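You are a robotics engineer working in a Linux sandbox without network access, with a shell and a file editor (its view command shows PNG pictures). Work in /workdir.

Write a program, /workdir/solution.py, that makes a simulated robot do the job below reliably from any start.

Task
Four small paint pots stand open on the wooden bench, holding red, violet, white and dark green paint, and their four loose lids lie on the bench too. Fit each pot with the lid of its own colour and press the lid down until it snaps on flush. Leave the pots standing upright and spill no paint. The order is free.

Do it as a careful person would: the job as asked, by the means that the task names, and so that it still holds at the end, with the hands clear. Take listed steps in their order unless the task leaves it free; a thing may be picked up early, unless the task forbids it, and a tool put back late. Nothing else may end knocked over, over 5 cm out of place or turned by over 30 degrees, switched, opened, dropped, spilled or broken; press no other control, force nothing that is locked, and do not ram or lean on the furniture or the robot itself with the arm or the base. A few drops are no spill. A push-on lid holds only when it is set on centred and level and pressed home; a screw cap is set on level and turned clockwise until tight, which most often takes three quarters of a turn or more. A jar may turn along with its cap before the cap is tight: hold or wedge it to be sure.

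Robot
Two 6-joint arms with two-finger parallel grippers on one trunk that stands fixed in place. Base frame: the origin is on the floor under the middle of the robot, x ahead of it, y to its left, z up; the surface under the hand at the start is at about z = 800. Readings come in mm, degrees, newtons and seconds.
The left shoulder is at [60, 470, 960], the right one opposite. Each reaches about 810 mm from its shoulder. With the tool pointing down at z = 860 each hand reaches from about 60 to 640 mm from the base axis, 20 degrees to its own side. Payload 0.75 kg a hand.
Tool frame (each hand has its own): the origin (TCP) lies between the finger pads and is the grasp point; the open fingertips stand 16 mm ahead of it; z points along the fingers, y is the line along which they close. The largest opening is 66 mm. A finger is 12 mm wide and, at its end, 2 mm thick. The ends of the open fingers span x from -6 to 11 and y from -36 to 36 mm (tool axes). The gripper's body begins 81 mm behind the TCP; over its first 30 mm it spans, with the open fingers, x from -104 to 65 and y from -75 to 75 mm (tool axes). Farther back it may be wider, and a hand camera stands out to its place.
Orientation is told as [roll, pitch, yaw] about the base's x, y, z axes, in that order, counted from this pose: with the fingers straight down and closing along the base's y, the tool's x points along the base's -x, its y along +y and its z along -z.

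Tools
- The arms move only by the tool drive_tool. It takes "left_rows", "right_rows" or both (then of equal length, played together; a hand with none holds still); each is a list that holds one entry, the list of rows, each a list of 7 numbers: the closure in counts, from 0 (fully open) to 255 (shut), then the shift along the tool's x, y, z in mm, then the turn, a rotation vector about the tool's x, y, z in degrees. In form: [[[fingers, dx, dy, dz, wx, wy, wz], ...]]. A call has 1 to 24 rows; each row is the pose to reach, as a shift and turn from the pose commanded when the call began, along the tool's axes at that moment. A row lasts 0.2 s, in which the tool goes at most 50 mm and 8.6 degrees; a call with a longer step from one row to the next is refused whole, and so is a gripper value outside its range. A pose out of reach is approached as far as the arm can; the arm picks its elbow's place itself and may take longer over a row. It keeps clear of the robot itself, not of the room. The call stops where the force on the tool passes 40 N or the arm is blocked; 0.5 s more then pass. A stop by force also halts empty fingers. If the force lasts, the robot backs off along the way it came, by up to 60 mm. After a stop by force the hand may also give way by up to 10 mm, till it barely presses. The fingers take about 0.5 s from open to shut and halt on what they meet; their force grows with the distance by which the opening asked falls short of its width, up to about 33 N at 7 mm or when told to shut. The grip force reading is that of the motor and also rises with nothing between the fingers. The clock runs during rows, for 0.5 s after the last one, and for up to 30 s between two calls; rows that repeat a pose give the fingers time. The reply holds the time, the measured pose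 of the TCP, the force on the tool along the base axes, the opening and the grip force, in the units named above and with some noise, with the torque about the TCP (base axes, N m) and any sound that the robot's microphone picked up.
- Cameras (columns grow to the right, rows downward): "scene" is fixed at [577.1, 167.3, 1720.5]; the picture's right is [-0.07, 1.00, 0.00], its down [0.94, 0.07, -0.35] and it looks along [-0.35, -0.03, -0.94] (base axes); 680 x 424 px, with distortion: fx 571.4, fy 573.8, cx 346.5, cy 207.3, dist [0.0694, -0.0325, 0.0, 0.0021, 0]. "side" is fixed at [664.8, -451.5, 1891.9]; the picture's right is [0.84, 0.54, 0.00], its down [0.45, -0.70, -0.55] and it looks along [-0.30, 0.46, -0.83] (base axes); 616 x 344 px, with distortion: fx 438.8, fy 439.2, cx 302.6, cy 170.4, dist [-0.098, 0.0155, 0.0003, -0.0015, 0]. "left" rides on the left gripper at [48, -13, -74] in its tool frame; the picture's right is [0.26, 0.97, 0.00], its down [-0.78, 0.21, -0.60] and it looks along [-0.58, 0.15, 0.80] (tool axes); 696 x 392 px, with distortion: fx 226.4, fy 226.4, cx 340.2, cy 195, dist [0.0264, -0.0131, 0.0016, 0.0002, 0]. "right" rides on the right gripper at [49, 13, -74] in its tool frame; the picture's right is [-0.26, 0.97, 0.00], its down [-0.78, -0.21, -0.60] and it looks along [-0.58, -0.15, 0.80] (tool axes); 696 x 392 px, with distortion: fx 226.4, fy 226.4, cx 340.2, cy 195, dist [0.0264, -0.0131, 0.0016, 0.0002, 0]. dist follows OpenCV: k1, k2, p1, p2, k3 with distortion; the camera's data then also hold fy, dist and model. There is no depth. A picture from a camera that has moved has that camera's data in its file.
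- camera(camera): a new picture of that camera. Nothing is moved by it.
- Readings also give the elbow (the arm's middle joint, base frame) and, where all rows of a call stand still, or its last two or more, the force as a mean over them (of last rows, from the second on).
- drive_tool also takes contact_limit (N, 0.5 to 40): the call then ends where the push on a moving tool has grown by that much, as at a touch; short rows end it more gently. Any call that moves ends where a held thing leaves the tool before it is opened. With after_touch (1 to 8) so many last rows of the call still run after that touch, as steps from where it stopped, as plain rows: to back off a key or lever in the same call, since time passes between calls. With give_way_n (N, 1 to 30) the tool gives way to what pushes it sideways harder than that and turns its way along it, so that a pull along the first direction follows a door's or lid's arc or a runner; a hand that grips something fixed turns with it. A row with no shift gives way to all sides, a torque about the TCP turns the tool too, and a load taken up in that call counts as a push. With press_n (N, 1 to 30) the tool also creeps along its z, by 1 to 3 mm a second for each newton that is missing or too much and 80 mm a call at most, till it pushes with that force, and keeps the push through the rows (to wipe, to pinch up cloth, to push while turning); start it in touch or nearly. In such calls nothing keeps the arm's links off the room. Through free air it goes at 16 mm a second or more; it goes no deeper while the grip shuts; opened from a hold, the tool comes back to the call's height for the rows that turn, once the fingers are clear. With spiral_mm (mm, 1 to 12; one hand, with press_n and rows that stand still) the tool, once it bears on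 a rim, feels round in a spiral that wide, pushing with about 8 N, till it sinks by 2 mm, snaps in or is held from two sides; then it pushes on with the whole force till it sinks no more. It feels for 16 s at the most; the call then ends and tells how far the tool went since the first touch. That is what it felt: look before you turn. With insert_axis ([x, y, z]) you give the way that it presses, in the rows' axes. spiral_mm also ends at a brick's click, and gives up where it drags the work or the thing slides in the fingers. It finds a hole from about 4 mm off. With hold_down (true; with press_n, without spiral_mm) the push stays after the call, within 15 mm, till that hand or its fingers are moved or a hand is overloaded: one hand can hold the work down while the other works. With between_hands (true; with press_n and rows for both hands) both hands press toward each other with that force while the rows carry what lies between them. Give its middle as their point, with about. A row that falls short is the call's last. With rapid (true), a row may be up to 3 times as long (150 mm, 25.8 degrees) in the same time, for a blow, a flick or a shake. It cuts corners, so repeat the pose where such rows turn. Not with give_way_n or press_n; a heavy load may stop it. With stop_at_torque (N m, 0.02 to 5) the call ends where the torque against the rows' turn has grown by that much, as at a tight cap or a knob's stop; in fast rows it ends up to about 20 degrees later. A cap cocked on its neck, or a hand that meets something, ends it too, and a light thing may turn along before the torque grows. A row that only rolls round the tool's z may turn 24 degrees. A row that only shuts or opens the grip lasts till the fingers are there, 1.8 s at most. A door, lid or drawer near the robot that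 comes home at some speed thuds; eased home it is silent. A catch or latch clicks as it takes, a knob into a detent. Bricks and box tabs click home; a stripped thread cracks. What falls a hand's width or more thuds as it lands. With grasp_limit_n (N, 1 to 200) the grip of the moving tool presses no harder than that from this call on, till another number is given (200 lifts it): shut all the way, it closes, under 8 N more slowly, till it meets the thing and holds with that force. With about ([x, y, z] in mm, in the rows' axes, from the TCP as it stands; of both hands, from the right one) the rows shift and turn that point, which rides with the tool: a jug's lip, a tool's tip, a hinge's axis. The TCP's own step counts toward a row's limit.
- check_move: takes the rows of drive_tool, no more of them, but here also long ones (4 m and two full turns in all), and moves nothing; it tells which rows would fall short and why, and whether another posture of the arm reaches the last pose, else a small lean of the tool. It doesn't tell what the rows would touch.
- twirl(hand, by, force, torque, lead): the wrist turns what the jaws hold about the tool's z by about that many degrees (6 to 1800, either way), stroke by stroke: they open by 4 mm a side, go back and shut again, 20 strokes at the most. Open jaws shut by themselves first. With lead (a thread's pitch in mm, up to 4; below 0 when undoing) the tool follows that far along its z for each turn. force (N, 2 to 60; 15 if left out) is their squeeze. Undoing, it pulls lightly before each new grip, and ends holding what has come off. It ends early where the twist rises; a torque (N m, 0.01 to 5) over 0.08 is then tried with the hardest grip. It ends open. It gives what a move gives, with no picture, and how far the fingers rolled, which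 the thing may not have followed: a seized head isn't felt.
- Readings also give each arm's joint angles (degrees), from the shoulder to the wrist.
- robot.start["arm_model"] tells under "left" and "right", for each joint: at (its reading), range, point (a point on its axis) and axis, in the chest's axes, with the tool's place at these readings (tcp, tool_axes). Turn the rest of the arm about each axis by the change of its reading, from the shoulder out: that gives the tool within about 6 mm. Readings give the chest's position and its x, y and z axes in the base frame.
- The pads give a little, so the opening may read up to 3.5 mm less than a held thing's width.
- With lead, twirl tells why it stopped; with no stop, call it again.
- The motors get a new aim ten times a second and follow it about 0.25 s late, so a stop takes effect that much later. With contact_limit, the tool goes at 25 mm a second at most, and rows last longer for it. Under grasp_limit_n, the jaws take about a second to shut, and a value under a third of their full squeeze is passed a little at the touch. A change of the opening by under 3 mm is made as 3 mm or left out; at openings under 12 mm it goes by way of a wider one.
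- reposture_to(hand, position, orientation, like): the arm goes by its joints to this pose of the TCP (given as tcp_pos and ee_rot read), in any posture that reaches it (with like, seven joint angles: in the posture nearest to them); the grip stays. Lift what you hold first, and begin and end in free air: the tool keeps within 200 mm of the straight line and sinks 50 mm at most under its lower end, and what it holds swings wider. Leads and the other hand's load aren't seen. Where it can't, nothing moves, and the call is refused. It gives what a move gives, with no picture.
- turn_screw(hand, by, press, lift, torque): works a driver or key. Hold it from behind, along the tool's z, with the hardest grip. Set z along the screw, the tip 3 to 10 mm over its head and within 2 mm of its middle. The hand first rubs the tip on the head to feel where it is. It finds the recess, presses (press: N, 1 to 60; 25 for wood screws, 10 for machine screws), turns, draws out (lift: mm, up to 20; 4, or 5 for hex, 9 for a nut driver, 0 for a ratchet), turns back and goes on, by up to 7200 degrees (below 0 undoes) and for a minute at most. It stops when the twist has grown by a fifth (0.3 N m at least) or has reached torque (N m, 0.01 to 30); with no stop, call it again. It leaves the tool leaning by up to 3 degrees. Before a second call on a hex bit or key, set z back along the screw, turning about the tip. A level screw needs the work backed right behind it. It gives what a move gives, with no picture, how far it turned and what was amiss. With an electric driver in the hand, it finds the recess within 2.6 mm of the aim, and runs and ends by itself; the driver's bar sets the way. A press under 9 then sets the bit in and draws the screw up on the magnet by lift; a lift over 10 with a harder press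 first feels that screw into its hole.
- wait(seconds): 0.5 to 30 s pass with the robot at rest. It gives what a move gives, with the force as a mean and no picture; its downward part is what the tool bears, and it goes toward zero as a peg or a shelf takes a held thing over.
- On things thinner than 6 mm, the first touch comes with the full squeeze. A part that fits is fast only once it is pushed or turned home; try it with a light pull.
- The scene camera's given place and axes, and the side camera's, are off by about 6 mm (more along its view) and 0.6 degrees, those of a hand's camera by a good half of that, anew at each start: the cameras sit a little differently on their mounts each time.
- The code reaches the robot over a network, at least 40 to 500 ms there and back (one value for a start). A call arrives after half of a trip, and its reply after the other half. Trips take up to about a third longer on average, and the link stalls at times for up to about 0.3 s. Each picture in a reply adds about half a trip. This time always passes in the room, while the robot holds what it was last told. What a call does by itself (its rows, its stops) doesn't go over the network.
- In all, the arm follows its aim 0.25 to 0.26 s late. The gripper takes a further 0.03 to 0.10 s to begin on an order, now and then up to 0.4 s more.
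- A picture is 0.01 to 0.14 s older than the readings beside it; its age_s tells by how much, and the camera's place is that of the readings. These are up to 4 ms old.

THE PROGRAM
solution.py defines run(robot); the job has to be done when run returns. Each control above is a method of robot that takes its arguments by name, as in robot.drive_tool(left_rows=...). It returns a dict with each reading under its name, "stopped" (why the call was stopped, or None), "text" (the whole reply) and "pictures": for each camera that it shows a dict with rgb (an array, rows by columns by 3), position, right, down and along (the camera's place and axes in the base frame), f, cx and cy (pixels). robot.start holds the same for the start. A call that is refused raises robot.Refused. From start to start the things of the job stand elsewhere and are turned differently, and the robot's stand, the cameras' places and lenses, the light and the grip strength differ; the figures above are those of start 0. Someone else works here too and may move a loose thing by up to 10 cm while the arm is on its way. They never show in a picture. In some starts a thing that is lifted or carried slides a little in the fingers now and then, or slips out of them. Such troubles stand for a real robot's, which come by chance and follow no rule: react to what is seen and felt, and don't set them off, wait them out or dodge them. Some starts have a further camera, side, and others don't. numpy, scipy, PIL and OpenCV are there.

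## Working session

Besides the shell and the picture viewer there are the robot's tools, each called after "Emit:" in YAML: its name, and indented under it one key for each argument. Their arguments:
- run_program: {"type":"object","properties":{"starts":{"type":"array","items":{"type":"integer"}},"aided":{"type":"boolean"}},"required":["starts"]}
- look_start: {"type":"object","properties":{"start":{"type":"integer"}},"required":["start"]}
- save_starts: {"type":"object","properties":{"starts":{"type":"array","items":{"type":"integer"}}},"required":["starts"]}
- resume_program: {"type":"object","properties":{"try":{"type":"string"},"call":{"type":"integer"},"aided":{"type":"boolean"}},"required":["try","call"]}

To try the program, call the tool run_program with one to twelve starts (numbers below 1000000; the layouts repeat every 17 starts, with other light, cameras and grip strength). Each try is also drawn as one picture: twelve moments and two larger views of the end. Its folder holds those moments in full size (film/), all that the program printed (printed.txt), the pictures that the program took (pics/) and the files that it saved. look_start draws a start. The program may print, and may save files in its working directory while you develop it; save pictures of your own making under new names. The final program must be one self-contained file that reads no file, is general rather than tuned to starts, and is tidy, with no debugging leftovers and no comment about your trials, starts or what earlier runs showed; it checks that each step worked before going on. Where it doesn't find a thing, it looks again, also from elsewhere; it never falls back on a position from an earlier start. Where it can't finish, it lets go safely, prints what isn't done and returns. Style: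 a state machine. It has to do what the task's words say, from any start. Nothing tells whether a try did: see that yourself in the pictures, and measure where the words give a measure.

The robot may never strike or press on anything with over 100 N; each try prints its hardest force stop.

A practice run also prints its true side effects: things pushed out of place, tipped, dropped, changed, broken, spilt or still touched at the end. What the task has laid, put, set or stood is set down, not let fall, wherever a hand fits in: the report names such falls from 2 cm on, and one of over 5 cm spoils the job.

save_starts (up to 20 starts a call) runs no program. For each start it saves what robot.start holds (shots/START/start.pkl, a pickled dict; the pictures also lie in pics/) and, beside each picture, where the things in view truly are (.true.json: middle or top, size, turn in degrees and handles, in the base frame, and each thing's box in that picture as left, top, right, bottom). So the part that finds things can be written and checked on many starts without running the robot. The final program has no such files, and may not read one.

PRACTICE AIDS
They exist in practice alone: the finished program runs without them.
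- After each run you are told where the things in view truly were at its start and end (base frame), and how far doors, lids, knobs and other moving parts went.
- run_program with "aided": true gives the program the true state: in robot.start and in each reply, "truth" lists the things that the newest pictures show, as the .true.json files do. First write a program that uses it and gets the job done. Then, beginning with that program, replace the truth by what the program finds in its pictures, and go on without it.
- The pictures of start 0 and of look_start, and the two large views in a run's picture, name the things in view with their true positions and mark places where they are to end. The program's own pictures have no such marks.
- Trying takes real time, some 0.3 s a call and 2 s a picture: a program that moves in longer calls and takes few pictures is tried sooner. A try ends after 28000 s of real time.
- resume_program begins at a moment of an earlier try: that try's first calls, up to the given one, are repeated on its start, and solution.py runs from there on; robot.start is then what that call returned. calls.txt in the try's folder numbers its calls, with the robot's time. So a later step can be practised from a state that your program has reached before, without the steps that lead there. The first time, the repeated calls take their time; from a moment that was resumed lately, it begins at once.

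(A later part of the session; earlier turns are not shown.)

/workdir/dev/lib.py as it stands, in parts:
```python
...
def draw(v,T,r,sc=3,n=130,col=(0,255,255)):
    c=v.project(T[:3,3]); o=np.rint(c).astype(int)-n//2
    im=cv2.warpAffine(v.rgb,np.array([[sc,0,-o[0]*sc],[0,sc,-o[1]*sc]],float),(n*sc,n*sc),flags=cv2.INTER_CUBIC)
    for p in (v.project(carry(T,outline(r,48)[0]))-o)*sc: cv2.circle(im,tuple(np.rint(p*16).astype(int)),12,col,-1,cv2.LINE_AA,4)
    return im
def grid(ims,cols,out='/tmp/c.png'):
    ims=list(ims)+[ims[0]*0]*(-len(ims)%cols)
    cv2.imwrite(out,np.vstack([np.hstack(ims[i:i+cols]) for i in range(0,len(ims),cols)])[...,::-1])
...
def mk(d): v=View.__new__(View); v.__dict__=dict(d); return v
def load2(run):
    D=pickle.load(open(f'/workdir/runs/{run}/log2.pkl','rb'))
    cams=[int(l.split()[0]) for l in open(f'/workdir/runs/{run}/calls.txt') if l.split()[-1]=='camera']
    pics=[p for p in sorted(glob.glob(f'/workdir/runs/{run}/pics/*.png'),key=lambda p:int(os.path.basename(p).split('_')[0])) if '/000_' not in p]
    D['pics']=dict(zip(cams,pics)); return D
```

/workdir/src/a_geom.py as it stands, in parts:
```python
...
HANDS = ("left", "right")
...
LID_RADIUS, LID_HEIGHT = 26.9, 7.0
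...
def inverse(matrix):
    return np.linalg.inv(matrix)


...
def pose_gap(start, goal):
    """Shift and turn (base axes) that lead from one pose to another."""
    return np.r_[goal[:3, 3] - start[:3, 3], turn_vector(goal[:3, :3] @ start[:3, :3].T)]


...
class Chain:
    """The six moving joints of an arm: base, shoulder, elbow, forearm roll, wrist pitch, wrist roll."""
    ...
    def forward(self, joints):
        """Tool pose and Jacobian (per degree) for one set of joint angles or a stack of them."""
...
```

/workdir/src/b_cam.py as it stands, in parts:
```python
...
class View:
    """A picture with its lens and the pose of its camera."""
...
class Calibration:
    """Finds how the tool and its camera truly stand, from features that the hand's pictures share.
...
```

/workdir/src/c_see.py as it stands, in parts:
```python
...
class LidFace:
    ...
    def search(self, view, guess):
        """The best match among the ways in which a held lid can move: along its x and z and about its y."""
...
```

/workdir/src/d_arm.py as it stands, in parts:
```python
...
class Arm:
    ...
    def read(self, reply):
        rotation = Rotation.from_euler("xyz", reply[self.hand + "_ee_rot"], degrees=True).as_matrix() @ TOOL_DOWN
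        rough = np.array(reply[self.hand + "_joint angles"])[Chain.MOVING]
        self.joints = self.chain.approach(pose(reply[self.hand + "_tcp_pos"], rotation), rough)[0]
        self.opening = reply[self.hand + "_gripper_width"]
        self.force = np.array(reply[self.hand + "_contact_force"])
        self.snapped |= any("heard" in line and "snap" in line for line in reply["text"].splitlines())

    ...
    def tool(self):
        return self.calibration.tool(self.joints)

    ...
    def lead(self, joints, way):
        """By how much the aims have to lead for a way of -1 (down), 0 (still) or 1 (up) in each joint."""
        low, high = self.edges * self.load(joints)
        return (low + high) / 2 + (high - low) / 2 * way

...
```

View /workdir/runs/019_start0/film.png

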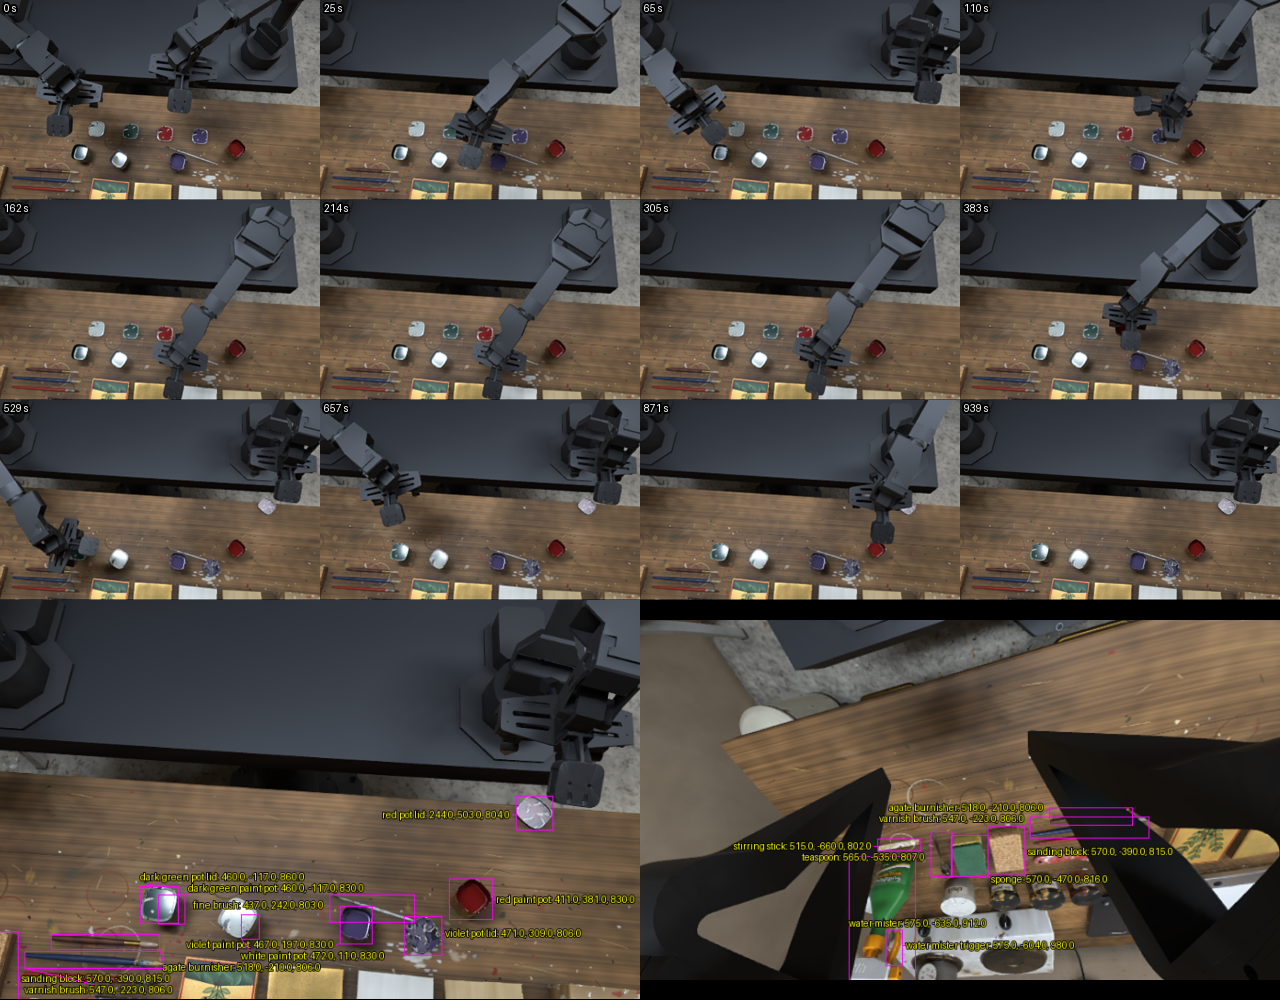

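```bash
cd /workdir && f(){ grep -v "choose\|search\|{'" runs/$1/printed.txt | sed -E 's/\[(0\.[0-9]+,? ?)+\] T/T/; s/np.float64//; s/array//; s/pot \[[0-9., -]+\] 0//; s/ +/ /g' | cut -c1-190; }; f 019_start4 | head -95
```

```text
[0] prepare None left None 
[43] find_lid dark green right 0 c0.0 q[ 56. 48. 61. -1. 70. -34.]
 inspect lid (([368.63, -18.34, 806.63]), (0.3)) was [369. -19.] 
[47] grasp dark green right 0 c0.1 q[ 56. 48. 61. -1. 70. -35.]
 look 50 w66.0 [] 
 bear 0 F[5.2 7.5 0.3] moved [-0.5 0.68 2.12] dq [ 0.04 -0.22 -0. 0.13 0.08 0.05]
 look 54 lid-goal [-1.79 1.01 0.02 -0.35 -0.14 -0.12] grip [-0.01 1.09 -0.17 0.18 0.47 -0.2 ] w52.7 [0.76, 0.76] 
[55] find_pot dark green right 0 c0.1 q[ 56. 48. 61. -1. 70. -35.]
 STOP 60 stopped in row 5 (right hand): the held thing left the tool; the commanded pose is now the measured one
find_pot: the lid is not seen between the fingers
[62] recover dark green right 0 c0.1 q[ 56. 48. 61. -1. 70. -35.]
[64] find_lid red left 0 c0.5 q[50. 36. 85. 0. 62. 52.]
 inspect lid (([378.86, 101.15, 806.58]), (-0.1)) was [368. 101.] 
[68] grasp red left 0 c0.6 q[49. 37. 83. 0. 63. 51.]
 look 71 w66.0 [0.72, 0.72, 0.7, 0.7] 
 bear 0 F[0.9 0.2 1.6] moved [ 0.26 -1.26 2.67] dq [ 0.03 -0.28 -0.06 0.13 -0.02 -0.1 ]
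 look 75 lid-goal [ 0.15 -0.41 0.27 -0.1 0.14 0.16] grip [ 0.15 1.25 0.4 -0.06 0.23 -0.22] w52.7 [0.8, 0.8] 
[76] find_pot red left 0 c0.6 q[49. 37. 83. 0. 63. 51.]
 inspect pot (([383.79, 309.09, 859.27]), (-27.6)) was [383. 307.] 9.42 -22.57] grip [-0. 1.43 0.77 0.07 -0.55 -0.16]
[82] set_on red left 0 c0.0 q[ 27. 12. 113. -0. 59. 1.]
 look 85 lid-goal [ 4.35 -1.99 22.73 -3.37 -5.57 -2.08] grip [ 0.62 1.36 0.94 0.49 -3.59 1.81] w52.7 T lid-pot [ 4. -3.] z 884.0 tilt 3 dyaw -2.0 
 line_up 1 calls [ 0.03 -0.03 0. 0.28 0.18 -0.22] gap 11.1
 bear 0 F[0.8 0.7 2.5] moved [ 1.12 -0.74 3.04] dq [ 0.03 -0.4 -0.12 -0.02 -0. 0.03]
 look 89 lid-goal [ 0.97 -0.51 0.23 0.32 -0.41 1.8 ] grip [ 0.21 1.51 0.71 0.27 -4.04 -0.24] w52.8 T lid-pot [0. 0.] z 861.0 tilt 1 dyaw 1.0 
[89] press red left 0 c0.0 q[ 27. 12. 113. -0. 59. 1.]
 bear 8 F[-5.7 4.3 8.8] moved [ 0.11 -0.19 -0.1 ] dq [-0.03 0.04 -0.03 0.11 -0.01 -0.08]
 bear 14 F[ 5.2 -1.6 19.9] moved [ 0.3 -0.31 -0.28] dq [ 0.02 0.04 0. -0. -0.14 0.03]
 heard: snap
 bear 20 F[ 2.1 -0.1 21.2] moved [ 0.12 0.32 -1.08] dq [-0.14 -0.02 0.26 0.18 -0.45 -0.32]
[93] release red left 0 c0.0 q[ 27. 12. 113. -0. 59. 1.]
[95] check red left 0 c0.0 q[ 27. 12. 113. -0. 59. 1.]
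 inspect lidded pot None was [383.79 309.09] 
check: the red lid is not seen on its pot
[99] recover red left 0 c0.0 q[ 27. 12. 113. -0. 59. 1.]
[100] find_lid violet left 0 c1.2 q[ 38. 24. 107. 0. 52. 129.]
 inspect lid (([378.77, 221.13, 806.53]), (0.1)) was [379. 222.] 
[104] grasp violet left 0 c1.4 q[ 38. 24. 107. 0. 52. 130.]
 look 107 w65.8 [] 
 bear 0 F[-5.6 5.7 -1.4] moved [ 0.31 -0.34 3.06] dq [-0.01 -0.52 0.16 0.06 -0.07 -0.16]
 look 111 lid-goal [-1.53 -0.57 0.23 -0.22 -0.48 -0.09] grip [0.07 1.41 0.69 0.39 0.09 0.07] w52.7 [0.82, 0.82] 
[112] find_pot violet left 0 c1.4 q[ 38. 24. 107. 0. 52. 130.]
 inspect pot (([489.77, 186.31, 859.79]), (-45.5)) was [488. 186.] .61 -133.58] grip [-0.01 1.44 0.89 0.12 -0.06 0.21]
[119] set_on violet left 0 c0.0 q[ 34. 38. 70. -0. 75. -10.]
 look 122 lid-goal [ 2.14 -0.72 19.91 -4.29 -3.54 -0.83] grip [ 0.79 1.57 1.45 1.08 -3.33 1. ] w52.7 T lid-pot [ 2. -1.] z 880.0 tilt 2 dyaw 0.0 
 line_up 10 calls [ 0.12 -0.55 0. 0.05 0.14 -0.16] gap 11.6
 bear 0 F[-8. 6.1 0.8] moved [ 1.41 -1.1 6.31] dq [ 0.02 -0.62 -0.15 -0.01 -0.04 0.13]
 look 135 lid-goal [ 1.69 -1.96 3.73 2.41 1.85 0.71] grip [0.06 1.55 0.96 0.75 0.03 0.27] w52.7 T lid-pot [ 0. -1.] z 863.0 tilt 3 dyaw 0.0 
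[136] set_on violet left 0 c0.0 q[ 34. 38. 70. -0. 75. -10.]
 look 140 lid-goal [ 2.98 -2.74 20.75 -3.93 -4.24 -0.6 ] grip [ 0.8 1.56 1.37 0.92 -3.28 0.95] w52.7 T lid-pot [ 2. -3.] z 881.0 tilt 3 dyaw 0.0 
 line_up 7 calls [ 0.07 0.33 0. 0.31 -0.11 -0.03] gap 11.1
 bear 0 F[-4.9 4.1 1.3] moved [ 0.57 -0.48 4.16] dq [-0.01 -0.52 0.11 0.05 -0.14 -0. ]
 look 150 lid-goal [ 0.81 -0.41 1.45 2.37 1.92 0.71] grip [ 0.06 1.59 1.02 0.92 -0.15 0.26] w52.7 T lid-pot [0. 0.] z 861.0 tilt 3 dyaw 0.0 
[151] find_pot violet left 0 c0.0 q[ 34. 38. 70. -0. 75. -10.]
 inspect pot (([489.82, 186.05, 859.51]), (-46.4)) was [489.77 186.31] 3.29 0.11] grip [ 0.01 1.5 1.03 0.04 -0.43 0.04]
[158] set_on violet left 0 c0.0 q[ 34. 38. 69. -0. 75. -11.]
 look 161 lid-goal [ 4.34 -1.01 23.49 -4.11 -3.6 -1.13] grip [ 0.83 1.55 1.68 0.84 -3.4 0.88] w52.7 T lid-pot [ 4. -1.] z 884.0 tilt 2 dyaw -2.0 
 line_up 3 calls [ 0.24 0.03 0. 0.12 0. -0.26] gap 11.5
 bear 0 F[ 6.7 -3.8 1.8] moved [ 1.2 -0.8 3.85] dq [ 0. -0.22 -0.38 -0.01 0.21 -0.08]
 look 167 lid-goal [ 1.57 -1.02 1.22 2.32 2.16 0.36] grip [ 0.1 1.57 1.25 0.92 -0.26 0.2 ] w52.7 T lid-pot [ 0. -1.] z 861.0 tilt 3 dyaw -1.0 
[168] set_on violet left 0 c0.0 q[ 34. 38. 69. -0. 75. -11.]
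 look 172 lid-goal [ 3.11 -2.61 21.68 -3.55 -4.43 -0.86] grip [ 0.83 1.54 1.65 0.82 -3.5 0.87] w52.7 T lid-pot [ 2. -2.] z 882.0 tilt 3 dyaw -1.0 
 line_up 5 calls [-0.23 -0.37 0. 0.19 0.4 0.07] gap 13.5
 bear 0 F[-10.3 5.5 -1.8] moved [ 1.05 -0.47 6.26] dq [ 0.01 -0.63 -0.12 -0.1 0.11 0.04]
 look 180 lid-goal [ 0.85 -0.95 3.58 -0.06 -0.15 0.63] grip [ 0.31 1.56 1.28 0.77 -3.78 0.32] w52.6 T lid-pot [-1. 0.] z 863.0 tilt 0 dyaw -1.0 
[181] find_pot violet left 0 c0.0 q[ 34. 38. 69. -0. 75. -11.]
 inspect pot (([490.23, 185.63, 859.62]), (-46.0)) was [489.82 186.05] 3.53 0.14] grip [ 0.28 1.44 1.24 0.09 -3.61 0.16]
[188] set_on violet left 0 c0.0 q[ 34. 40. 65. -1. 81. -10.]
 look 191 lid-goal [ 1.67 -2.11 21.82 -3.44 -2.97 -0.54] grip [ 0.77 1.61 1.6 0.89 -5.81 0.63] w52.6 T lid-pot [ 1. -2.] z 882.0 tilt 2 dyaw -1.0 
 line_up 0 calls [ 0.04 -0.23 0. 0.05 0.03 0. ] gap 12.7
 bear 0 F[-6.7 5.6 -1.4] moved [ 1.15 -0.71 4.42] dq [-0.01 -0.37 -0.22 0.01 0.06 0.01]
 look 194 lid-goal [ 1.08 -1.01 1.5 1.36 0.94 0.61] grip [ 0.35 1.56 1.46 0.68 -4.04 0.05] w52.6 T lid-pot [0. 0.] z 862.0 tilt 2 dyaw 0.0 
[194] press violet left 0 c0.0 q[ 34. 40. 65. -1. 81. -10.]
 bear 8 F[-4.4 4.5 10.7] moved [ 0.6 -0. -0.78] dq [-0.01 0.07 0.03 -0.09 -0.21 0.01]
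 heard: snap
 bear 14 F[ 2.8 -1.3 18. ] moved [ 0.51 0.11 -1.8 ] dq [-0.08 0.2 -0.02 0.1 -0.17 0.01]
[197] release violet left 0 c0.0 q[ 34. 40. 65. -1. 81. -10.]
[199] check violet left 0 c0.0 q[ 34. 40. 65. -1. 81. -10.]
 inspect lidded pot (([490.64, 184.88, 862.86]), (-45.6)) was [490.23 185.63] 
The violet pot is closed.
[204] find_lid white right 30 c1.4 q[ 55. 48. 67. -17. 90. 148.]
 inspect lid (([ 369.29, -138.78, 806.76]), (0.3)) was [ 369. -138.] 
[208] grasp white right 30 c1.4 q[ 55. 48. 68. -17. 89. 148.]
 look 211 w65.9 [] 
 bear 0 F[ -7.4 -10.7 0.1] moved [-0.24 1.39 3.13] dq [ 0.1 -0.44 0.07 0.06 -0.05 0.15]
 look 215 lid-goal [ 1.62 -1.67 1.2 0.37 0.15 -0.33] grip [-2.52 1.24 1.47 0.43 0.2 0.21] w52.6 [0.44, 0.76] 
[216] find_pot white right 30 c1.4 q[ 55. 48. 68. -17. 89. 148.]
 inspect pot (([441.6 , 61. , 860.22]), (32.0)) was [452. 62.] 3.59 125.19] grip [-4.08 1.06 3.46 1.15 -4.29 1.15]
[223] set_on white right 30 c0.9 q[ 57. 50. 49. -12. 56. 28.]
 look 226 lid-goal [ 0.39 1.44 22.7 1.36 -0.9 -0.03] grip [-3.93 1.04 3.19 1.41 -4.18 1.16] w52.3 T lid-pot [0. 1.] z 882.0 tilt 2 dyaw 0.0 
 line_up 1 calls [-0.14 0.31 0. 0.21 0.26 -0.14] gap 13.8
 bear 0 F[-2.3 -3.6 -0.5] moved [0.88 0.89 4.8 ] dq [-0.03 -0.29 -0.23 0.02 0.04 -0.12]
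 look 230 lid-goal [0.42 0.9 1.99 0.65 0.07 0.35] grip [-3.87 1.11 3.03 1.02 -4.37 0.89] w52.3 T lid-pot [0. 0.] z 861.0 tilt 1 dyaw 0.0 
[230] press white right 30 c0.9 q[ 57. 50. 49. -12. 56. 28.]
 bear 8 F[ 6.7 13. 13.2] moved [-0. -0.49 -0.39] dq [-0.07 -0.06 0.17 0.17 -0.07 -0.32]
 heard: snap
```

```bash
cd /workdir && grep -n "STOP\|heard" runs/019_start{2,7}/printed.txt | cut -c1-150; grep -n "^[a-z_]*: " runs/019_start{2,7}/printed.txt | cut -c1-150; ls runs/019_start0; ls runs/019_start0/film
```

```text
runs/019_start2/printed.txt:95:      STOP 248 stopped in row 8 (right hand): the held thing left the tool; the commanded pose is now the measured one
runs/019_start2/printed.txt:109:      STOP 272 stopped in row 6 (left hand): the held thing left the tool; the commanded pose is now the measured one
runs/019_start2/printed.txt:144:      STOP 350 stopped in row 7 (left hand): the held thing left the tool; the commanded pose is now the measured one
runs/019_start2/printed.txt:155:      STOP 370 stopped in row 14 (right hand): the held thing left the tool; the commanded pose is now the measured on
runs/019_start2/printed.txt:206:       heard: snap
runs/019_start2/printed.txt:234:       heard: snap
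runs/019_start7/printed.txt:34:      STOP 119 stopped in row 6 (left hand): the held thing left the tool; the commanded pose is now the measured one
runs/019_start7/printed.txt:70:      STOP 209 stopped in row 8 (left hand): the held thing left the tool; the commanded pose is now the measured one
runs/019_start7/printed.txt:95:       heard: snap
runs/019_start7/printed.txt:138:       heard: snap
runs/019_start2/printed.txt:85:set_on: the white lid does not go on
runs/019_start2/printed.txt:97:find_pot: the lid is not seen between the fingers
runs/019_start2/printed.txt:110:set_on: the lid is not seen between the fingers
runs/019_start2/printed.txt:145:find_pot: the lid is not seen between the fingers
runs/019_start2/printed.txt:156:find_pot: the lid is not seen between the fingers
runs/019_start7/printed.txt:36:find_pot: the lid is not seen between the fingers
runs/019_start7/printed.txt:71:find_pot: the lid is not seen between the fingers
runs/019_start7/printed.txt:110:find_pot: the white pot is not where it was, or is out of reach
runs/019_start7/printed.txt:159:set_on: the lid is not seen between the fingers
runs/019_start7/printed.txt:180:set_on: the lid is not seen between the fingers
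runs/019_start7/printed.txt:191:find_pot: the white pot is not where it was, or is out of reach
runs/019_start7/printed.txt:202:find_pot: the white pot is not where it was, or is out of reach
calls.txt
film
film.png
log2.pkl
pics
printed.txt
solution.py
00_0s.png
01_25s.png
02_65s.png
03_110s.png
04_162s.png
05_214s.png
06_305s.png
07_383s.png
08_529s.png
09_657s.png
10_871s.png
11_939s.png
```

```bash
cd /workdir && cat > dev/t14.py <<'E'
from lib import *
for run in sys.argv[1:]:
    D=load2(run); T={int(l.split()[0]):float(l.split()[1]) for l in open(f'/workdir/runs/{run}/calls.txt')}
    ch={h:Chain(D['start'],h) for h in HANDS}; print(run); held=False; s=''
    for e in D['log']:
        if e['kind']=='send':
            p=ch[e['hand']].forward(e['joints'])[0][:3,3]
            if e['held'] and not held: t0=T[e['n']]; d=0; s+=f"\n  n{e['n']} {e['hand'][0]} t{t0:.0f}:"; 
            if e['held']:
                d+=np.linalg.norm(p-last)
                if not e['ok']: s+=f" DROP(n{e['n']} dt{T[e['n']]-t0:.0f} d{d:.0f} z{p[2]:.0f} w{e['w']})"
            if held and not e['held']: s+=f" end(dt{T[e['n']]-t0:.0f} d{d:.0f})"
            held=e['held']; last=p
        if e['kind']=='look' and e['grip'] is not None:
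            if e['state']=='grasp': g0=e['grip']; gl=g0; s+=f" [{e['colour']} z{g0[2,3]:.1f}]"
            else:
                g=pose_gap(gl,e['grip'])
                if np.linalg.norm(g[:3])>1.5: s+=f" slide(dt{T[e['n']]-t0:.0f} d{d:.0f} {g.round(1)})"
                gl=e['grip']
    print(s)
E
cd dev; python3 t14.py 019_start0 019_start2 019_start4 019_start7
```

```text
019_start0
 [violet z8.1]
  n56 l t124: slide(dt201 d2388 [ 0.7  0.1  3.3  0.3 -0.6  2.2]) DROP(n163 dt226 d2772 z921 w0.0) end(dt229 d2783) [red z10.3]
  n178 l t383: slide(dt6 d406 [ 0.7 -0.   1.8 -0.1  0.2 -1.2]) DROP(n183 dt14 d677 z922 w0.0) end(dt18 d684) [white z11.7]
  n199 r t432: end(dt38 d647) [dark green z10.0]
  n233 r t502: end(dt61 d713)
019_start2
 [white z7.5]
  n55 r t121: slide(dt341 d3801 [ 0.1  0.   5.   0.1 -0.  -1. ]) end(dt358 d4065) [dark green z9.0]
  n248 r t511: DROP(n248 dt0 d98 z915 w0.0) end(dt8 d331) [violet z9.0]
  n265 l t549: DROP(n272 dt18 d542 z925 w0.0) end(dt24 d567) [red z13.2]
  n288 l t603: DROP(n350 dt127 d1717 z977 w0.0) end(dt131 d1721) [dark green z10.2]
  n367 r t764: slide(dt4 d266 [ 0.2  0.1  3.   0.3  0.1 -2. ]) DROP(n370 dt9 d448 z976 w0.0) end(dt13 d457) [dark green z9.4]
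  n407 r t850: end(dt178 d2038) [red z8.0]
  n511 l t1064: end(dt62 d564)
019_start4
 [dark green z8.8]
  n55 r t109: DROP(n60 dt12 d585 z923 w0.0) end(dt15 d617) [red z9.4]
  n76 l t154: end(dt36 d788) [violet z9.7]
  n112 l t224: end(dt155 d1976) [white z12.4]
  n216 r t414: end(dt37 d677)
019_start7
 [red z8.8]
  n56 l t129: DROP(n119 dt135 d1418 z890 w0.0) end(dt147 d1511) [violet z10.2]
  n137 l t310: slide(dt148 d1611 [ 1.2  0.1  3.8  1.  -1.1 -2.5]) DROP(n209 dt152 d1736 z917 w0.0) end(dt156 d1740) [dark green z12.7]
  n224 l t497: end(dt68 d614) [white z12.9]
  n275 r t605: end(dt27 d731) [violet z11.4]
  n321 l t715: end(dt74 d654) [white z11.9]
  n375 r t829: end(dt70 d1021) [white z12.1]
  n420 r t928: end(dt69 d1029) [white z11.1]
  n464 r t1028: end(dt10 d202) [white z11.3]
  n481 r t1068: end(dt10 d196)
```

```bash
cd /workdir && cat > dev/t15.py <<'E'
from lib import *
import re
for run in sys.argv[1:]:
    L=open(f'/workdir/runs/{run}/printed.txt').read().splitlines(); print(run)
    for i,l in enumerate(L):
        if l.startswith('[') and ' set_on' in l: head=' '.join(l.split()[2:5])[:14]
        if 'inspect pot' in l: print('     ',re.sub(r'\s+',' ',l.replace('array','').replace('np.float64',''))[:58])
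        if 'line_up' in l and 'look' in L[i+2]:
            n=lambda s:np.array([float(x) for x in s.split()])
            lu=n(re.search(r'\[(.*?)\]',l)[1]); g=n(re.search(r'lid-goal \[(.*?)\]',L[i+2])[1]); F=n(re.search(r'F\[(.*?)\]',L[i+1])[1]); dq=n(re.search(r'dq \[(.*?)\]',L[i+1])[1])
            t=re.search(r'T lid-pot (\[.*?\]) z (\S+) tilt (\S+) dyaw (\S+)',L[i+2])
            print(f'{head:15s} lu {lu[[0,1,3,4,5]].round(1)} got {g.round(1)} dq {dq[1:5]}',*t.groups())
E
cd dev; python3 t15.py 019_start2 019_start7 | sed -E 's/ +/ /g'
```

```text
019_start2
 inspect pot (([451.42, -81.54, 859.87]), (17.5)) was [448
white right 0 lu [ 0.2 0.1 -0. 0. 0.1] got [0.4 0.5 3.8 0.2 0.3 0.2] dq [-0.67 -0.06 -0.02 0.13] [1. 1.] 865.0 1 0.0
white right 0 lu [-0.4 0. 0.1 0.2 -0.3] got [-0.3 0.5 3.6 -0.1 0.2 -0.3] dq [-0.58 -0.19 0.04 0.27] [0. 0.] 864.0 1 -1.0
 inspect pot (([451.51, -81.65, 859.78]), (18.2)) was [451
white right 0 lu [-0.1 0.3 -0.5 0.5 0.1] got [ 1.4 1.6 3.3 -0.6 0.2 -0.2] dq [-0.32 -0.61 -0.1 0.22] [1. 1.] 864.0 0 0.0
white right 0 lu [-0.2 -0.2 0. -0. 0. ] got [ 1. 0.8 3.8 0. 0.4 -0. ] dq [-0.45 -0.49 -0.04 0.25] [1. 1.] 864.0 0 0.0
 inspect pot (([451.87, -81.47, 859.8 ]), (18.7)) was [451
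white right 0 lu [ 0. -0.3 0. -0. 0. ] got [ 1.3 0.7 3.6 -0.2 0.2 -0.2] dq [-0.48 -0.41 -0.08 0.17] [2. 1.] 864.0 1 0.0
white right 0 lu [-0.2 0. -0.1 0.4 -0. ] got [ 0.5 0.8 3.6 0.4 0.1 -0.1] dq [-0.7 0.05 -0.12 -0.19] [1. 1.] 864.0 1 0.0
 inspect pot (([452.08, -81.2 , 859.48]), (18.5)) was [451
white right 0 lu [-0.1 0.3 0.2 -0.2 0.1] got [0.1 0.8 3.7 0.2 0.4 0.1] dq [-0.71 0.01 -0.02 0.04] [1. 1.] 864.0 1 0.0
white right 0 lu [ 0.1 0.3 -0. -0.1 -0. ] got [ 0.5 1. 3.8 -0. -0.1 -0.2] dq [-0.7 -0.01 0.02 -0.02] [1. 1.] 864.0 0 0.0
 inspect pot (([451.74, -81.37, 859.91]), (18.3)) was [452
white right 0 lu [-0.1 0.2 0.1 -0.1 0.1] got [ 0.8 0.9 3.7 -0.1 -0. -0.2] dq [-0.44 -0.48 -0.04 0.38] [0. 1.] 864.0 1 -1.0
white right 0 lu [-0.2 0.2 0.3 0.3 -0.3] got [ 0.4 0.3 3.5 0.5 0.2 -0.3] dq [-0.64 -0.06 -0.06 0.09] [0. 1.] 864.0 1 -1.0
 inspect pot (([452.21, -81.16, 859.95]), (18.3)) was [451
white right 0 lu [-0.4 0.1 0.5 0.4 -0.4] got [ 0. 0.2 4. 0.7 0.5 -0.4] dq [-0.83 0.21 -0.01 -0.11] [0. 1.] 864.0 1 -1.0
white right 0 lu [-0.3 0. 0.2 -0.1 0.1] got [ 0.5 0.7 3.8 0.7 0.1 -0. ] dq [-0.82 0.2 -0.01 -0.29] [0. 1.] 864.0 1 0.0
 inspect pot (([452.32, -81.16, 859.84]), (19.1)) was [452
 inspect pot (([451.95, 72.39, 859.74]), (-1.1)) was [453.
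 inspect pot (([467.57, 326.32, 859.57]), (-1.6)) was [467
red left 0 lu [-0.2 -0.3 0.4 0.3 -0.1] got [ 0.2 -1.7 3.8 -0.3 -0. -0.3] dq [-0.82 -0.08 0.35 0.11] [ 0. -2.] 864.0 0 0.0
red left 0 lu [-0.1 -0.4 -0.1 0.1 -0.5] got [-0.1 -1.4 3.7 -0.2 0.1 -0.5] dq [-0.92 0.07 0.23 0.04] [ 0. -2.] 864.0 0 0.0
 inspect pot (([467.43, 326.38, 859.51]), (-1.7)) was [467
red left 0 lu [ 0.2 -0. -0. -0.1 -0.3] got [ 0.8 -1.5 3.5 -0.1 0.2 0.1] dq [-0.84 -0.03 0.16 -0.02] [ 1. -2.] 864.0 0 0.0
red left 0 lu [-0.1 -0. 0.4 -0. -0.5] got [ 1. -0.5 3.6 0.3 0.5 -0.2] dq [-0.79 -0.14 0.03 0.09] [ 1. -1.] 863.0 0 0.0
 inspect pot (([ 423.37, -256.37, 859.96]), (-3.7)) was [ 
dark green rig lu [-0.2 0.5 0. -0.1 0.4] got [0.9 1.2 4.1 0.6 0. 0.6] dq [-0.93 -0.03 0.01 -0.1 ] [1. 1.] 863.0 1 -1.0
dark green rig lu [-0.1 0.1 0.1 0.4 0.1] got [ 1.2 0.4 3.7 -0.2 0.2 1. ] dq [-0.86 -0.13 -0.11 0.14] [1. 0.] 864.0 0 0.0
 inspect pot (([ 423.17, -256.5 , 859.84]), (-3.6)) was [ 
dark green rig lu [ 0.3 -0.1 -0. -0. -0. ] got [1.8 0.7 4.1 0.2 0.2 0.4] dq [-0.78 -0.29 -0.22 0.23] [2. 1.] 864.0 0 0.0
dark green rig lu [-0.1 0.2 -0.1 0.1 -0. ] got [ 0.6 0.2 1.6 -1.7 3.2 -1.1] dq [-0.8 0.11 -0.09 -0.11] [0. 0.] 862.0 4 -1.0
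 inspect pot (([ 423.73, -255.87, 859.83]), (-3.3)) was [ 
dark green rig lu [-0.1 0.3 -0.1 0. 0.2] got [-0.5 0.8 4.1 0.2 0.2 2.1] dq [-0.94 -0.06 -0.01 0.08] [0. 2.] 864.0 0 2.0
dark green rig lu [-0.1 -0.2 -0.1 0.2 -0. ] got [-0. -0.6 1.4 0.2 0.5 0.2] dq [-0.61 0.02 -0.08 0.1 ] [0. 0.] 861.0 1 0.0
 inspect pot (([467.63, 326.4 , 859.77]), (-1.6)) was [466
red left 0 lu [ 0.3 -0.1 0.1 0.1 0.4] got [ 1.3 -0.2 1.2 -0.1 2.7 0.4] dq [-0.46 -0.11 -0.22 -0.02] [0. 0.] 861.0 3 -1.0
red left 0 lu [-0.2 0. 0.3 -0.1 -0.2] got [ 0.5 -0.3 1.1 0.2 -0.1 -0. ] dq [-0.45 -0.12 -0.01 0. ] [0. 0.] 861.0 1 -1.0
019_start7
 inspect pot (([411.41, 340.97, 859.67]), (26.4)) was [412
red left 0 lu [-0.1 0.3 -0.2 0. 0.2] got [ 1.3 -0.2 3.8 -0.4 0. 0.2] dq [-0.96 -0.12 -0.03 0.05] [ 2. -1.] 864.0 0 0.0
red left 0 lu [-0.3 -0.1 -0. 0.1 0.1] got [ 1.3 -0.5 3.8 -0.3 0.2 0. ] dq [-0.96 -0.13 -0.02 0.03] [ 2. -1.] 864.0 0 0.0
 inspect pot (([411.41, 341.1 , 859.6 ]), (27.2)) was [411
red left 0 lu [-0.1 -0.1 0. 0.1 -0.2] got [ 1.3 -0.4 3.6 -0.2 0.3 -0.3] dq [-0.98 -0.06 -0.07 -0.02] [ 3. -1.] 864.0 0 0.0
red left 0 lu [ 0.6 -0.6 0.4 0.2 0. ] got [ 1.7 -0.9 3.6 0.1 0.5 -0.1] dq [-0.96 -0.09 0.02 0.09] [ 3. -1.] 864.0 0 0.0
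 inspect pot (([488.42, 146.68, 859.5 ]), (-2.4)) was [490
violet left 0 lu [ 0.2 0.4 0.2 -0. -0.1] got [ 1. 0.2 2.9 -0.5 -0.9 -0.4] dq [-0.58 -0.07 -0.11 -0.02] [-1. 0.] 863.0 1 -2.0
violet left 0 lu [ 0.4 0.2 0.3 -0.1 -0. ] got [ 1.3 0. 3. 0.2 -0.6 -0.2] dq [-0.52 -0.23 -0.11 0.19] [0. 0.] 863.0 1 -1.0
 inspect pot (([488.67, 147.17, 859.65]), (-2.3)) was [488
violet left 0 lu [0. 0.7 0.3 0.1 0. ] got [ 1. 0.2 3.2 -0.7 -0.5 -0.1] dq [-0.41 -0.44 -0.14 0.32] [0. 1.] 864.0 1 -1.0
violet left 0 lu [ 0.1 -0.1 0.4 -0.1 -0.2] got [ 1. -0.6 3.3 0.3 -0.9 -0.2] dq [-0.67 0.04 -0.07 -0.18] [0. 0.] 863.0 1 -2.0
 inspect pot (([521.41, -14.03, 859.43]), (39.2)) was [520
dark green lef lu [ 0.1 -0.2 -0.1 0. 0.1] got [ 1.4 -1. 3.1 -0. -0.1 0.1] dq [-0.23 -0.53 -0.1 0.21] [ 0. -1.] 864.0 0 1.0
dark green lef lu [ 0.5 -0. -0.3 0.3 0.1] got [ 1. 0.3 0.5 -0.6 -0.3 0.1] dq [-0.24 -0.07 -0.04 -0.02] [0. 0.] 861.0 0 1.0
 inspect pot (([528.88, 65.39, 860.35]), (20.2)) was [516.
 inspect pot (([488.65, 147.24, 859.77]), (-2.0)) was [488
violet left 0 lu [-0.1 0.3 -0.1 0.1 0.3] got [ 0.3 -0.3 3.6 -0.3 -0.6 0.6] dq [-0.69 -0.02 -0.08 0. ] [-1. 1.] 863.0 0 -1.0
violet left 0 lu [ 0.2 -0.6 -0.1 0. 0.1] got [ 0.3 -0.4 1.3 0.3 -0.4 0.1] dq [-0.31 -0.26 -0.05 0.36] [0. 0.] 861.0 1 0.0
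 inspect pot (([528.13, 65.34, 860.46]), (23.5)) was [517.
white right 42 lu [ 0.4 -0.7 -0. 0.2 -0.4] got [ 0.4 -1. 3.1 -0.8 1.9 -1.2] dq [-0.84 0.58 0.07 -0.09] [0. 0.] 863.0 2 2.0
 inspect pot (([529.53, 64.5 , 860.17]), (20.5)) was [528.
white right 42 lu [-0. -0.2 0. 0.7 -0.4] got [-0.2 0.6 7. 1.1 2.2 3. ] dq [-0.83 0.15 0.04 -0.03] [1. 1.] 867.0 3 1.0
```

```bash
cd /workdir && grep -l "spiral_mm" runs/*/solution.py; grep -l "press_n" runs/*/solution.py; ls dev; for r in 015_start0 016_start0 017_start0 017_start2; do echo == $r; wc -l runs/$r/printed.txt; done; cut -c1-200 runs/017_start0/printed.txt | head -60
```

```text
runs/008_start0/solution.py
runs/004_start0/solution.py
runs/005_start0/solution.py
runs/006_start0/solution.py
runs/007_start0/solution.py
runs/008_start0/solution.py
runs/010_start0/solution.py
runs/011_start0/solution.py
runs/011_start2/solution.py
runs/011_start4/solution.py
runs/011_start5/solution.py
runs/012_start0/solution.py
runs/012_start10/solution.py
runs/012_start6/solution.py
runs/012_start7/solution.py
runs/013_start0/solution.py
runs/014_start0/solution.py
runs/014_start2/solution.py
ba.py
ba2.py
ba3.py
ba4.py
ba5.py
ba6.py
base.py
cal1.py
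cal2.py
crop1.py
e1.py
e10.py
e11.py
e12.py
e13.py
e14.py
e2.py
e3.py
e4.py
e5.py
e6.py
e7.py
e8.py
e9.py
kin.py
lay.pkl
lib.py
mk.sh
mkcal.py
mont.py
t1.py
t10.py
t11.py
t12.py
t13.py
t14.py
t15.py
t2.py
t3.py
t4.py
t5.py
t6.py
t7.py
t8.py
t9.py
vis0.py
wrap.py
== 015_start0
98 runs/015_start0/printed.txt
== 016_start0
70 runs/016_start0/printed.txt
== 017_start0
21 runs/017_start0/printed.txt
== 017_start2
21 runs/017_start2/printed.txt
1row dq [0.02 0.05 0.1  0.11 0.17 0.47] dp [0.43 0.43 0.22] sd p [0.34 0.49 0.23] 
   F [  7.   0.   6.   8.   6.  -9. -10.  14. -14.   7.   6.   1.   2.   1. -11.  14.] 
   el [0.02 0.11 0.14 0.31 0.16 0.23 0.18 0.25 0.13 0.03 0.07 0.09 0.01 0.1  0.26 0.16]
1+2 dq [0.02 0.05 0.18 0.11 0.21 0.64] dp [0.22 0.33 0.89] sd p [0.24 0.42 1.22] 
   F [ 11. -10. -12.   2.  14.  -1.   5.  15.  15.   0.  -8. -16. -16.   6.   1.   3.] 
   el [ 0.24  0.27  0.07  0.03  0.11  0.11  0.2   0.35  0.53  0.53  0.66  0.08 -0.   -0.07  0.01  0.04]
1+8 dq [0.03 0.05 0.18 0.12 0.19 0.61] dp [0.38 0.27 0.55] sd p [0.26 0.2  0.46] 
   F [  4.  10.   2.  -9.   4.  12.  -9.   2.  -6.  12.  11. -10.  -4.   1.  -5.  -5.] 
   el [ 0.05 -0.16  0.24  0.17  0.04  0.06  0.07  0.07 -0.06  0.35  0.07  0.   -0.    0.01 -0.01 -0.13]
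6slow dq [0.03 0.04 0.14 0.14 0.18 0.49] dp [0.5  0.35 0.65] sd p [0.42 0.28 0.99] 
   F [-16.  -9.   9.   1.   9.   7.   8.   8.   4.   9.   7.  -0. -15.  14.   2. -11.] 
   el [-0.1  -0.14 -0.23 -0.13 -0.18 -0.1  -0.02  0.09  0.01  0.12 -0.21 -0.11  0.06  0.28  0.28  0.55]
raw dq [0.02 0.03 0.15 0.06 0.22 0.65] dp [0.3  0.27 0.54] sd p [0.22 0.26 0.69] 
   F [  8.  -5.  14. -13.  10.  14.  14.  11.   3.   9.  -4.  -2. -14.   2.  -9.  -6.] 
   el [0.09 0.16 0.56 0.35 0.38 0.39 0.53 0.58 0.59 0.59 0.59 0.68 0.39 0.34 0.33 0.26]
rapid dq [0.02 0.05 0.13 0.07 0.22 0.59] dp [0.58 0.23 0.86] sd p [0.54 0.16 1.05] 
   F [-16.   9. -14.   5.  -4.  -4. -18. -19.  -6.  -5.  11.  -9.   6.  -3.  -8.   1.] 
   el [ 0.06  0.24  0.24  0.22  0.11 -0.28 -0.35 -0.44 -0.51 -0.54 -0.41 -0.32 -0.41 -0.32 -0.32 -0.37]
repo dq [0.02 0.05 0.11 0.13 0.25 0.51] dp [0.57 0.4  0.47] sd p [0.36 0.31 0.53] 
   F [ 10. -14.  -5.   1.  -6.  -5.  -8.  11.  13. -12.  13.   2.   1. -10.   4.   2.] 
   el [ 0.2   0.05 -0.04  0.09 -0.04  0.   -0.01  0.19  0.28  0.19  0.28  0.03  0.05  0.08  0.09  0.14]
```

```bash
cd /workdir && cut -c1-260 runs/008_start0/printed.txt | tail -22; grep -n -B6 -A6 "spiral_mm" runs/008_start0/solution.py | cut -c1-200; echo; cut -c1-180 runs/010_start0/printed.txt | tail -50
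```

```text
--- 2 0 0 (array([ 4., -1., 37.]), 0.0, 1, [467.0, 197.0, 830.0], 81.0, 0)
 t 54.4 [470.8 194.9 871.7] [-0.9, -1.4, -5.4] err [0. 0. 0.] [0. 0. 0.] F [0.8, -7.3, 8.6] M [-0.11, -0.31, -0.03] w 52.6 33.2  ['the left tool went since the first touch: [-1.8, -0.5, -4.4]']
(array([ 4.,  0., 32.]), 1.0, 6, [465.0, 195.0, 830.0], 80.0, 0)
 up (array([ 2.,  2., 41.]), 2.0, 8, [464.0, 204.0, 830.0], 79.0, 0)
--- 0 2 0 (array([ 0.,  2., 37.]), 0.0, 8, [464.0, 204.0, 830.0], 79.0, 0)
 t 78.4 [478.2 207.9 869.8] [-0.4, -1.8, -6.8] err [0. 0. 0.] [0. 0. 0.] F [-8.2, 7.5, 10.6] M [-0.12, -0.17, 0.01] w 52.6 33.0  ['the left tool went since the first touch: [9.5, 5.1, -6.0]']
(array([ 1.,  0., 31.]), -2.0, 0, [476.0, 209.0, 830.0], 81.0, 0)
 up (array([-2.,  1., 43.]), -1.0, 3, [474.0, 209.0, 830.0], 80.0, 0)
--- -3 0 0 (array([-4.,  1., 35.]), 0.0, 2, [474.0, 209.0, 830.0], 80.0, 0)
 t 101.4 [466.5 202.2 869.7] [-0.3, -1.8, -6.0] err [0. 0. 0.] [0. 0. 0.] F [15.2, -10.9, 11.4] M [0.33, 0.28, 0.04] w 52.6 33.0  ['the left tool went since the first touch: [-8.4, -5.7, -3.1]']
(array([-1.,  0., 31.]), 0.0, 0, [466.0, 203.0, 830.0], 80.0, 0)
 up (array([-2.,  2., 39.]), 1.0, 3, [459.0, 207.0, 830.0], 79.0, 0)
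--- 2 2 0 (array([ 2.,  2., 36.]), 0.0, 2, [459.0, 207.0, 830.0], 79.0, 0)
 t 119.7 [460.  203.7 869.8] [-0.3, -1.7, -6.9] err [0. 0. 0.] [0. 0. 0.] F [1.0, -1.8, 2.2] M [0.21, 0.02, -0.02] w 52.6 32.7 stopped in row 4 (left hand): it sank and bears again, or is held from two sides; the commanded pose is now the measured one ['the le
(array([ 0.,  0., 31.]), -2.0, 1, [459.0, 204.0, 830.0], 81.0, 0)
 up (array([-1.,  0., 51.]), -1.0, 3, [456.0, 206.0, 830.0], 80.0, 0)
--- -2 -2 3 (array([-2., -2., 40.]), 3.0, 1, [456.0, 206.0, 830.0], 80.0, 0)
 t 144.4 [454.6 202.  870.4] [-1.1, -3.4, -3.0] err [0. 0. 0.] [0. 0. 0.] F [-3.0, 0.6, 12.0] M [0.23, 0.33, 0.03] w 52.6 33.0  ['the left tool went since the first touch: [-3.0, 0.3, -6.2]']
(array([-10.,   2.,  32.]), 1.0, 10, [463.0, 201.0, 830.0], 82.0, 0)
 up (array([-15.,   4.,  41.]), 1.0, 7, [463.0, 202.0, 830.0], 82.0, 0)
56-        x.by(h,[0,0,-3],hold=1)
57-        for dx,dy,da in [(2,0,0),(0,2,0),(-3,0,0),(2,2,0),(-2,-2,3)]:
58-            for i in range(5):
59-                d,a=rel()[:2]
60-                x.by(h,[dx-d[0],dy-d[1],max(-6,37-d[2]) if i else -3],[0,0,da-a],hold=1)
61-            print('---',dx,dy,da,rel())
62:            x.by(h,[0,0,0],hold=3,press_n=6,spiral_mm=4); x.show(h); print(rel())
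63-            if 'snap' in x.last['text']: break
64-            x.by(h,[0,0,35],hold=1); print(' up',rel())
65-    finally: x.save()

repo t 1.9 [ 302.  -328.1 1053. ] [-0.9, 1.5, 0.0] err [ 2.   1.9 -7. ] [-0.9  1.5  0. ] F [10.7, 7.4, 5.1] M [-0.19, 0.27, -0.05] w 65.9 0.0  
solution.py:58: UserWarning: Gimbal lock detected. Setting third angle to zero since it is not possible to uniquely determine all angles.
  x.repo(h,[480,160,1250],att(0,90)); x.show(h,'repo'); x.shot('scene'); x.shot('side')
repo t 4.6 [ 481.   161.5 1246.9] [-5.5, -89.5, 6.1] err [ 1.   1.5 -3.1] [-0.1  0.5  0.6] F [0.1, -2.0, 6.1] M [-0.06, 0.11, 0.47] w 65.9 0.2  
roll t 8.9 [ 481.5  159.2 1244.3] [89.3, 0.2, -89.9] err [ 1.5 -0.8 -5.7] [0.2 0.7 0.1] F [-2.5, 6.2, -2.0] M [0.02, -0.06, -0.15] w 65.9 0.0  
repo t 12.2 [ 333.2  327.4 1051. ] [1.0, 1.0, -0.3] err [ 3.2 -2.6 -9. ] [ 1.   1.  -0.3] F [11.6, -8.7, 2.7] M [-0.1, -0.41, -0.04] w 65.9 0.0  
```

```bash
cd /workdir && cat > dev/t16.py <<'E'
from lib import *
for run in sys.argv[1:]:
    D=load2(run); ch={h:Chain(D['start'],h) for h in HANDS}
    for h in HANDS:
        S=[e for e in D['log'] if e['kind']=='send' and e['hand']==h and e['ok']]
        q=np.array([e['joints'] for e in S]); lead=np.array([e['aim'] for e in S])-q; J=ch[h].forward(q)[1]
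        W=np.array([np.r_[e['F'],e['M']] for e in S]); Jm=J.copy(); Jm[:,:3]*=180/np.pi/1000
        tau=np.einsum('nij,ni->nj',Jm,W); out=[]
        for k in range(6):
            g=Jm[:,2,k]
            A=np.c_[lead[:,k],g,np.ones(len(S))]; c=np.linalg.lstsq(A,tau[:,k],rcond=None)[0]; r=tau[:,k]-A@c
            out.append(f'{c[0]:6.2f} (sd lead {lead[:,k].std():.2f} tau {tau[:,k].std():.2f} res {r.std():.2f})')
        print(run,h,len(S)); print('   '+'\n   '.join(out))
E
cd dev; python3 t16.py 019_start0 019_start2 019_start7
```

```text
019_start0 left 144
    -0.99 (sd lead 0.09 tau 0.37 res 0.36)
     0.17 (sd lead 0.43 tau 1.12 res 1.12)
    -1.83 (sd lead 0.20 tau 2.57 res 2.52)
    -0.21 (sd lead 0.15 tau 0.14 res 0.14)
    -2.20 (sd lead 0.18 tau 1.37 res 1.31)
     0.02 (sd lead 0.16 tau 0.04 res 0.04)
019_start0 right 103
    -0.83 (sd lead 0.10 tau 0.37 res 0.36)
    -3.39 (sd lead 0.74 tau 2.95 res 1.51)
    -4.76 (sd lead 0.37 tau 3.23 res 2.72)
    -0.54 (sd lead 0.20 tau 0.23 res 0.20)
    -1.84 (sd lead 0.31 tau 1.57 res 1.46)
    -0.01 (sd lead 0.20 tau 0.04 res 0.04)
019_start2 left 151
    -0.36 (sd lead 0.11 tau 0.30 res 0.29)
    -0.61 (sd lead 0.64 tau 1.56 res 1.52)
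    -1.92 (sd lead 0.31 tau 2.25 res 2.15)
     0.03 (sd lead 0.37 tau 0.15 res 0.14)
    -0.83 (sd lead 0.20 tau 1.13 res 1.11)
    -0.03 (sd lead 0.25 tau 0.03 res 0.03)
019_start2 right 287
    -0.75 (sd lead 0.10 tau 0.32 res 0.31)
    -0.83 (sd lead 0.42 tau 1.78 res 1.75)
    -1.74 (sd lead 0.30 tau 3.04 res 2.99)
    -0.10 (sd lead 0.11 tau 0.13 res 0.13)
    -2.29 (sd lead 0.24 tau 1.82 res 1.72)
    -0.00 (sd lead 0.15 tau 0.03 res 0.03)
019_start7 left 247
    -0.66 (sd lead 0.09 tau 0.37 res 0.37)
    -2.20 (sd lead 0.67 tau 2.31 res 1.80)
    -1.87 (sd lead 0.35 tau 2.81 res 2.71)
    -0.05 (sd lead 0.22 tau 0.15 res 0.15)
    -2.40 (sd lead 0.26 tau 1.53 res 1.40)
    -0.00 (sd lead 0.16 tau 0.04 res 0.04)
019_start7 right 156
     0.22 (sd lead 0.08 tau 0.72 res 0.72)
     1.00 (sd lead 0.32 tau 1.25 res 1.21)
    -1.03 (sd lead 0.27 tau 2.40 res 2.38)
    -0.35 (sd lead 0.21 tau 0.23 res 0.21)
    -2.46 (sd lead 0.23 tau 1.54 res 1.45)
    -0.04 (sd lead 0.22 tau 0.05 res 0.05)
```

```bash
cd /workdir/dev && cat > t17.py <<'E'
from lib import *
D=load2(sys.argv[1]); ims=[]
ch={h:Chain(D['start'],h) for h in HANDS}
for n in map(int,sys.argv[2:]):
    e=[e for e in D['log'] if e['kind']=='look' and e['n']==n][0]; v=mk(e['view']); h=e['hand']
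    cal=Calibration(ch[h],inverse(ch[h].tool)@View(D['start']['pictures'][h]).pose); cal.values=e['values']
    P=cal.tool(v.joints)@e['grip'] if e['grip'] is not None else e['goal']
    ims.append(draw(v,P,LID_RADIUS,3,170))
grid(ims,3)
E
python3 t17.py 019_start4 107 111 122 135 140 150
```

```text
(no output)
```

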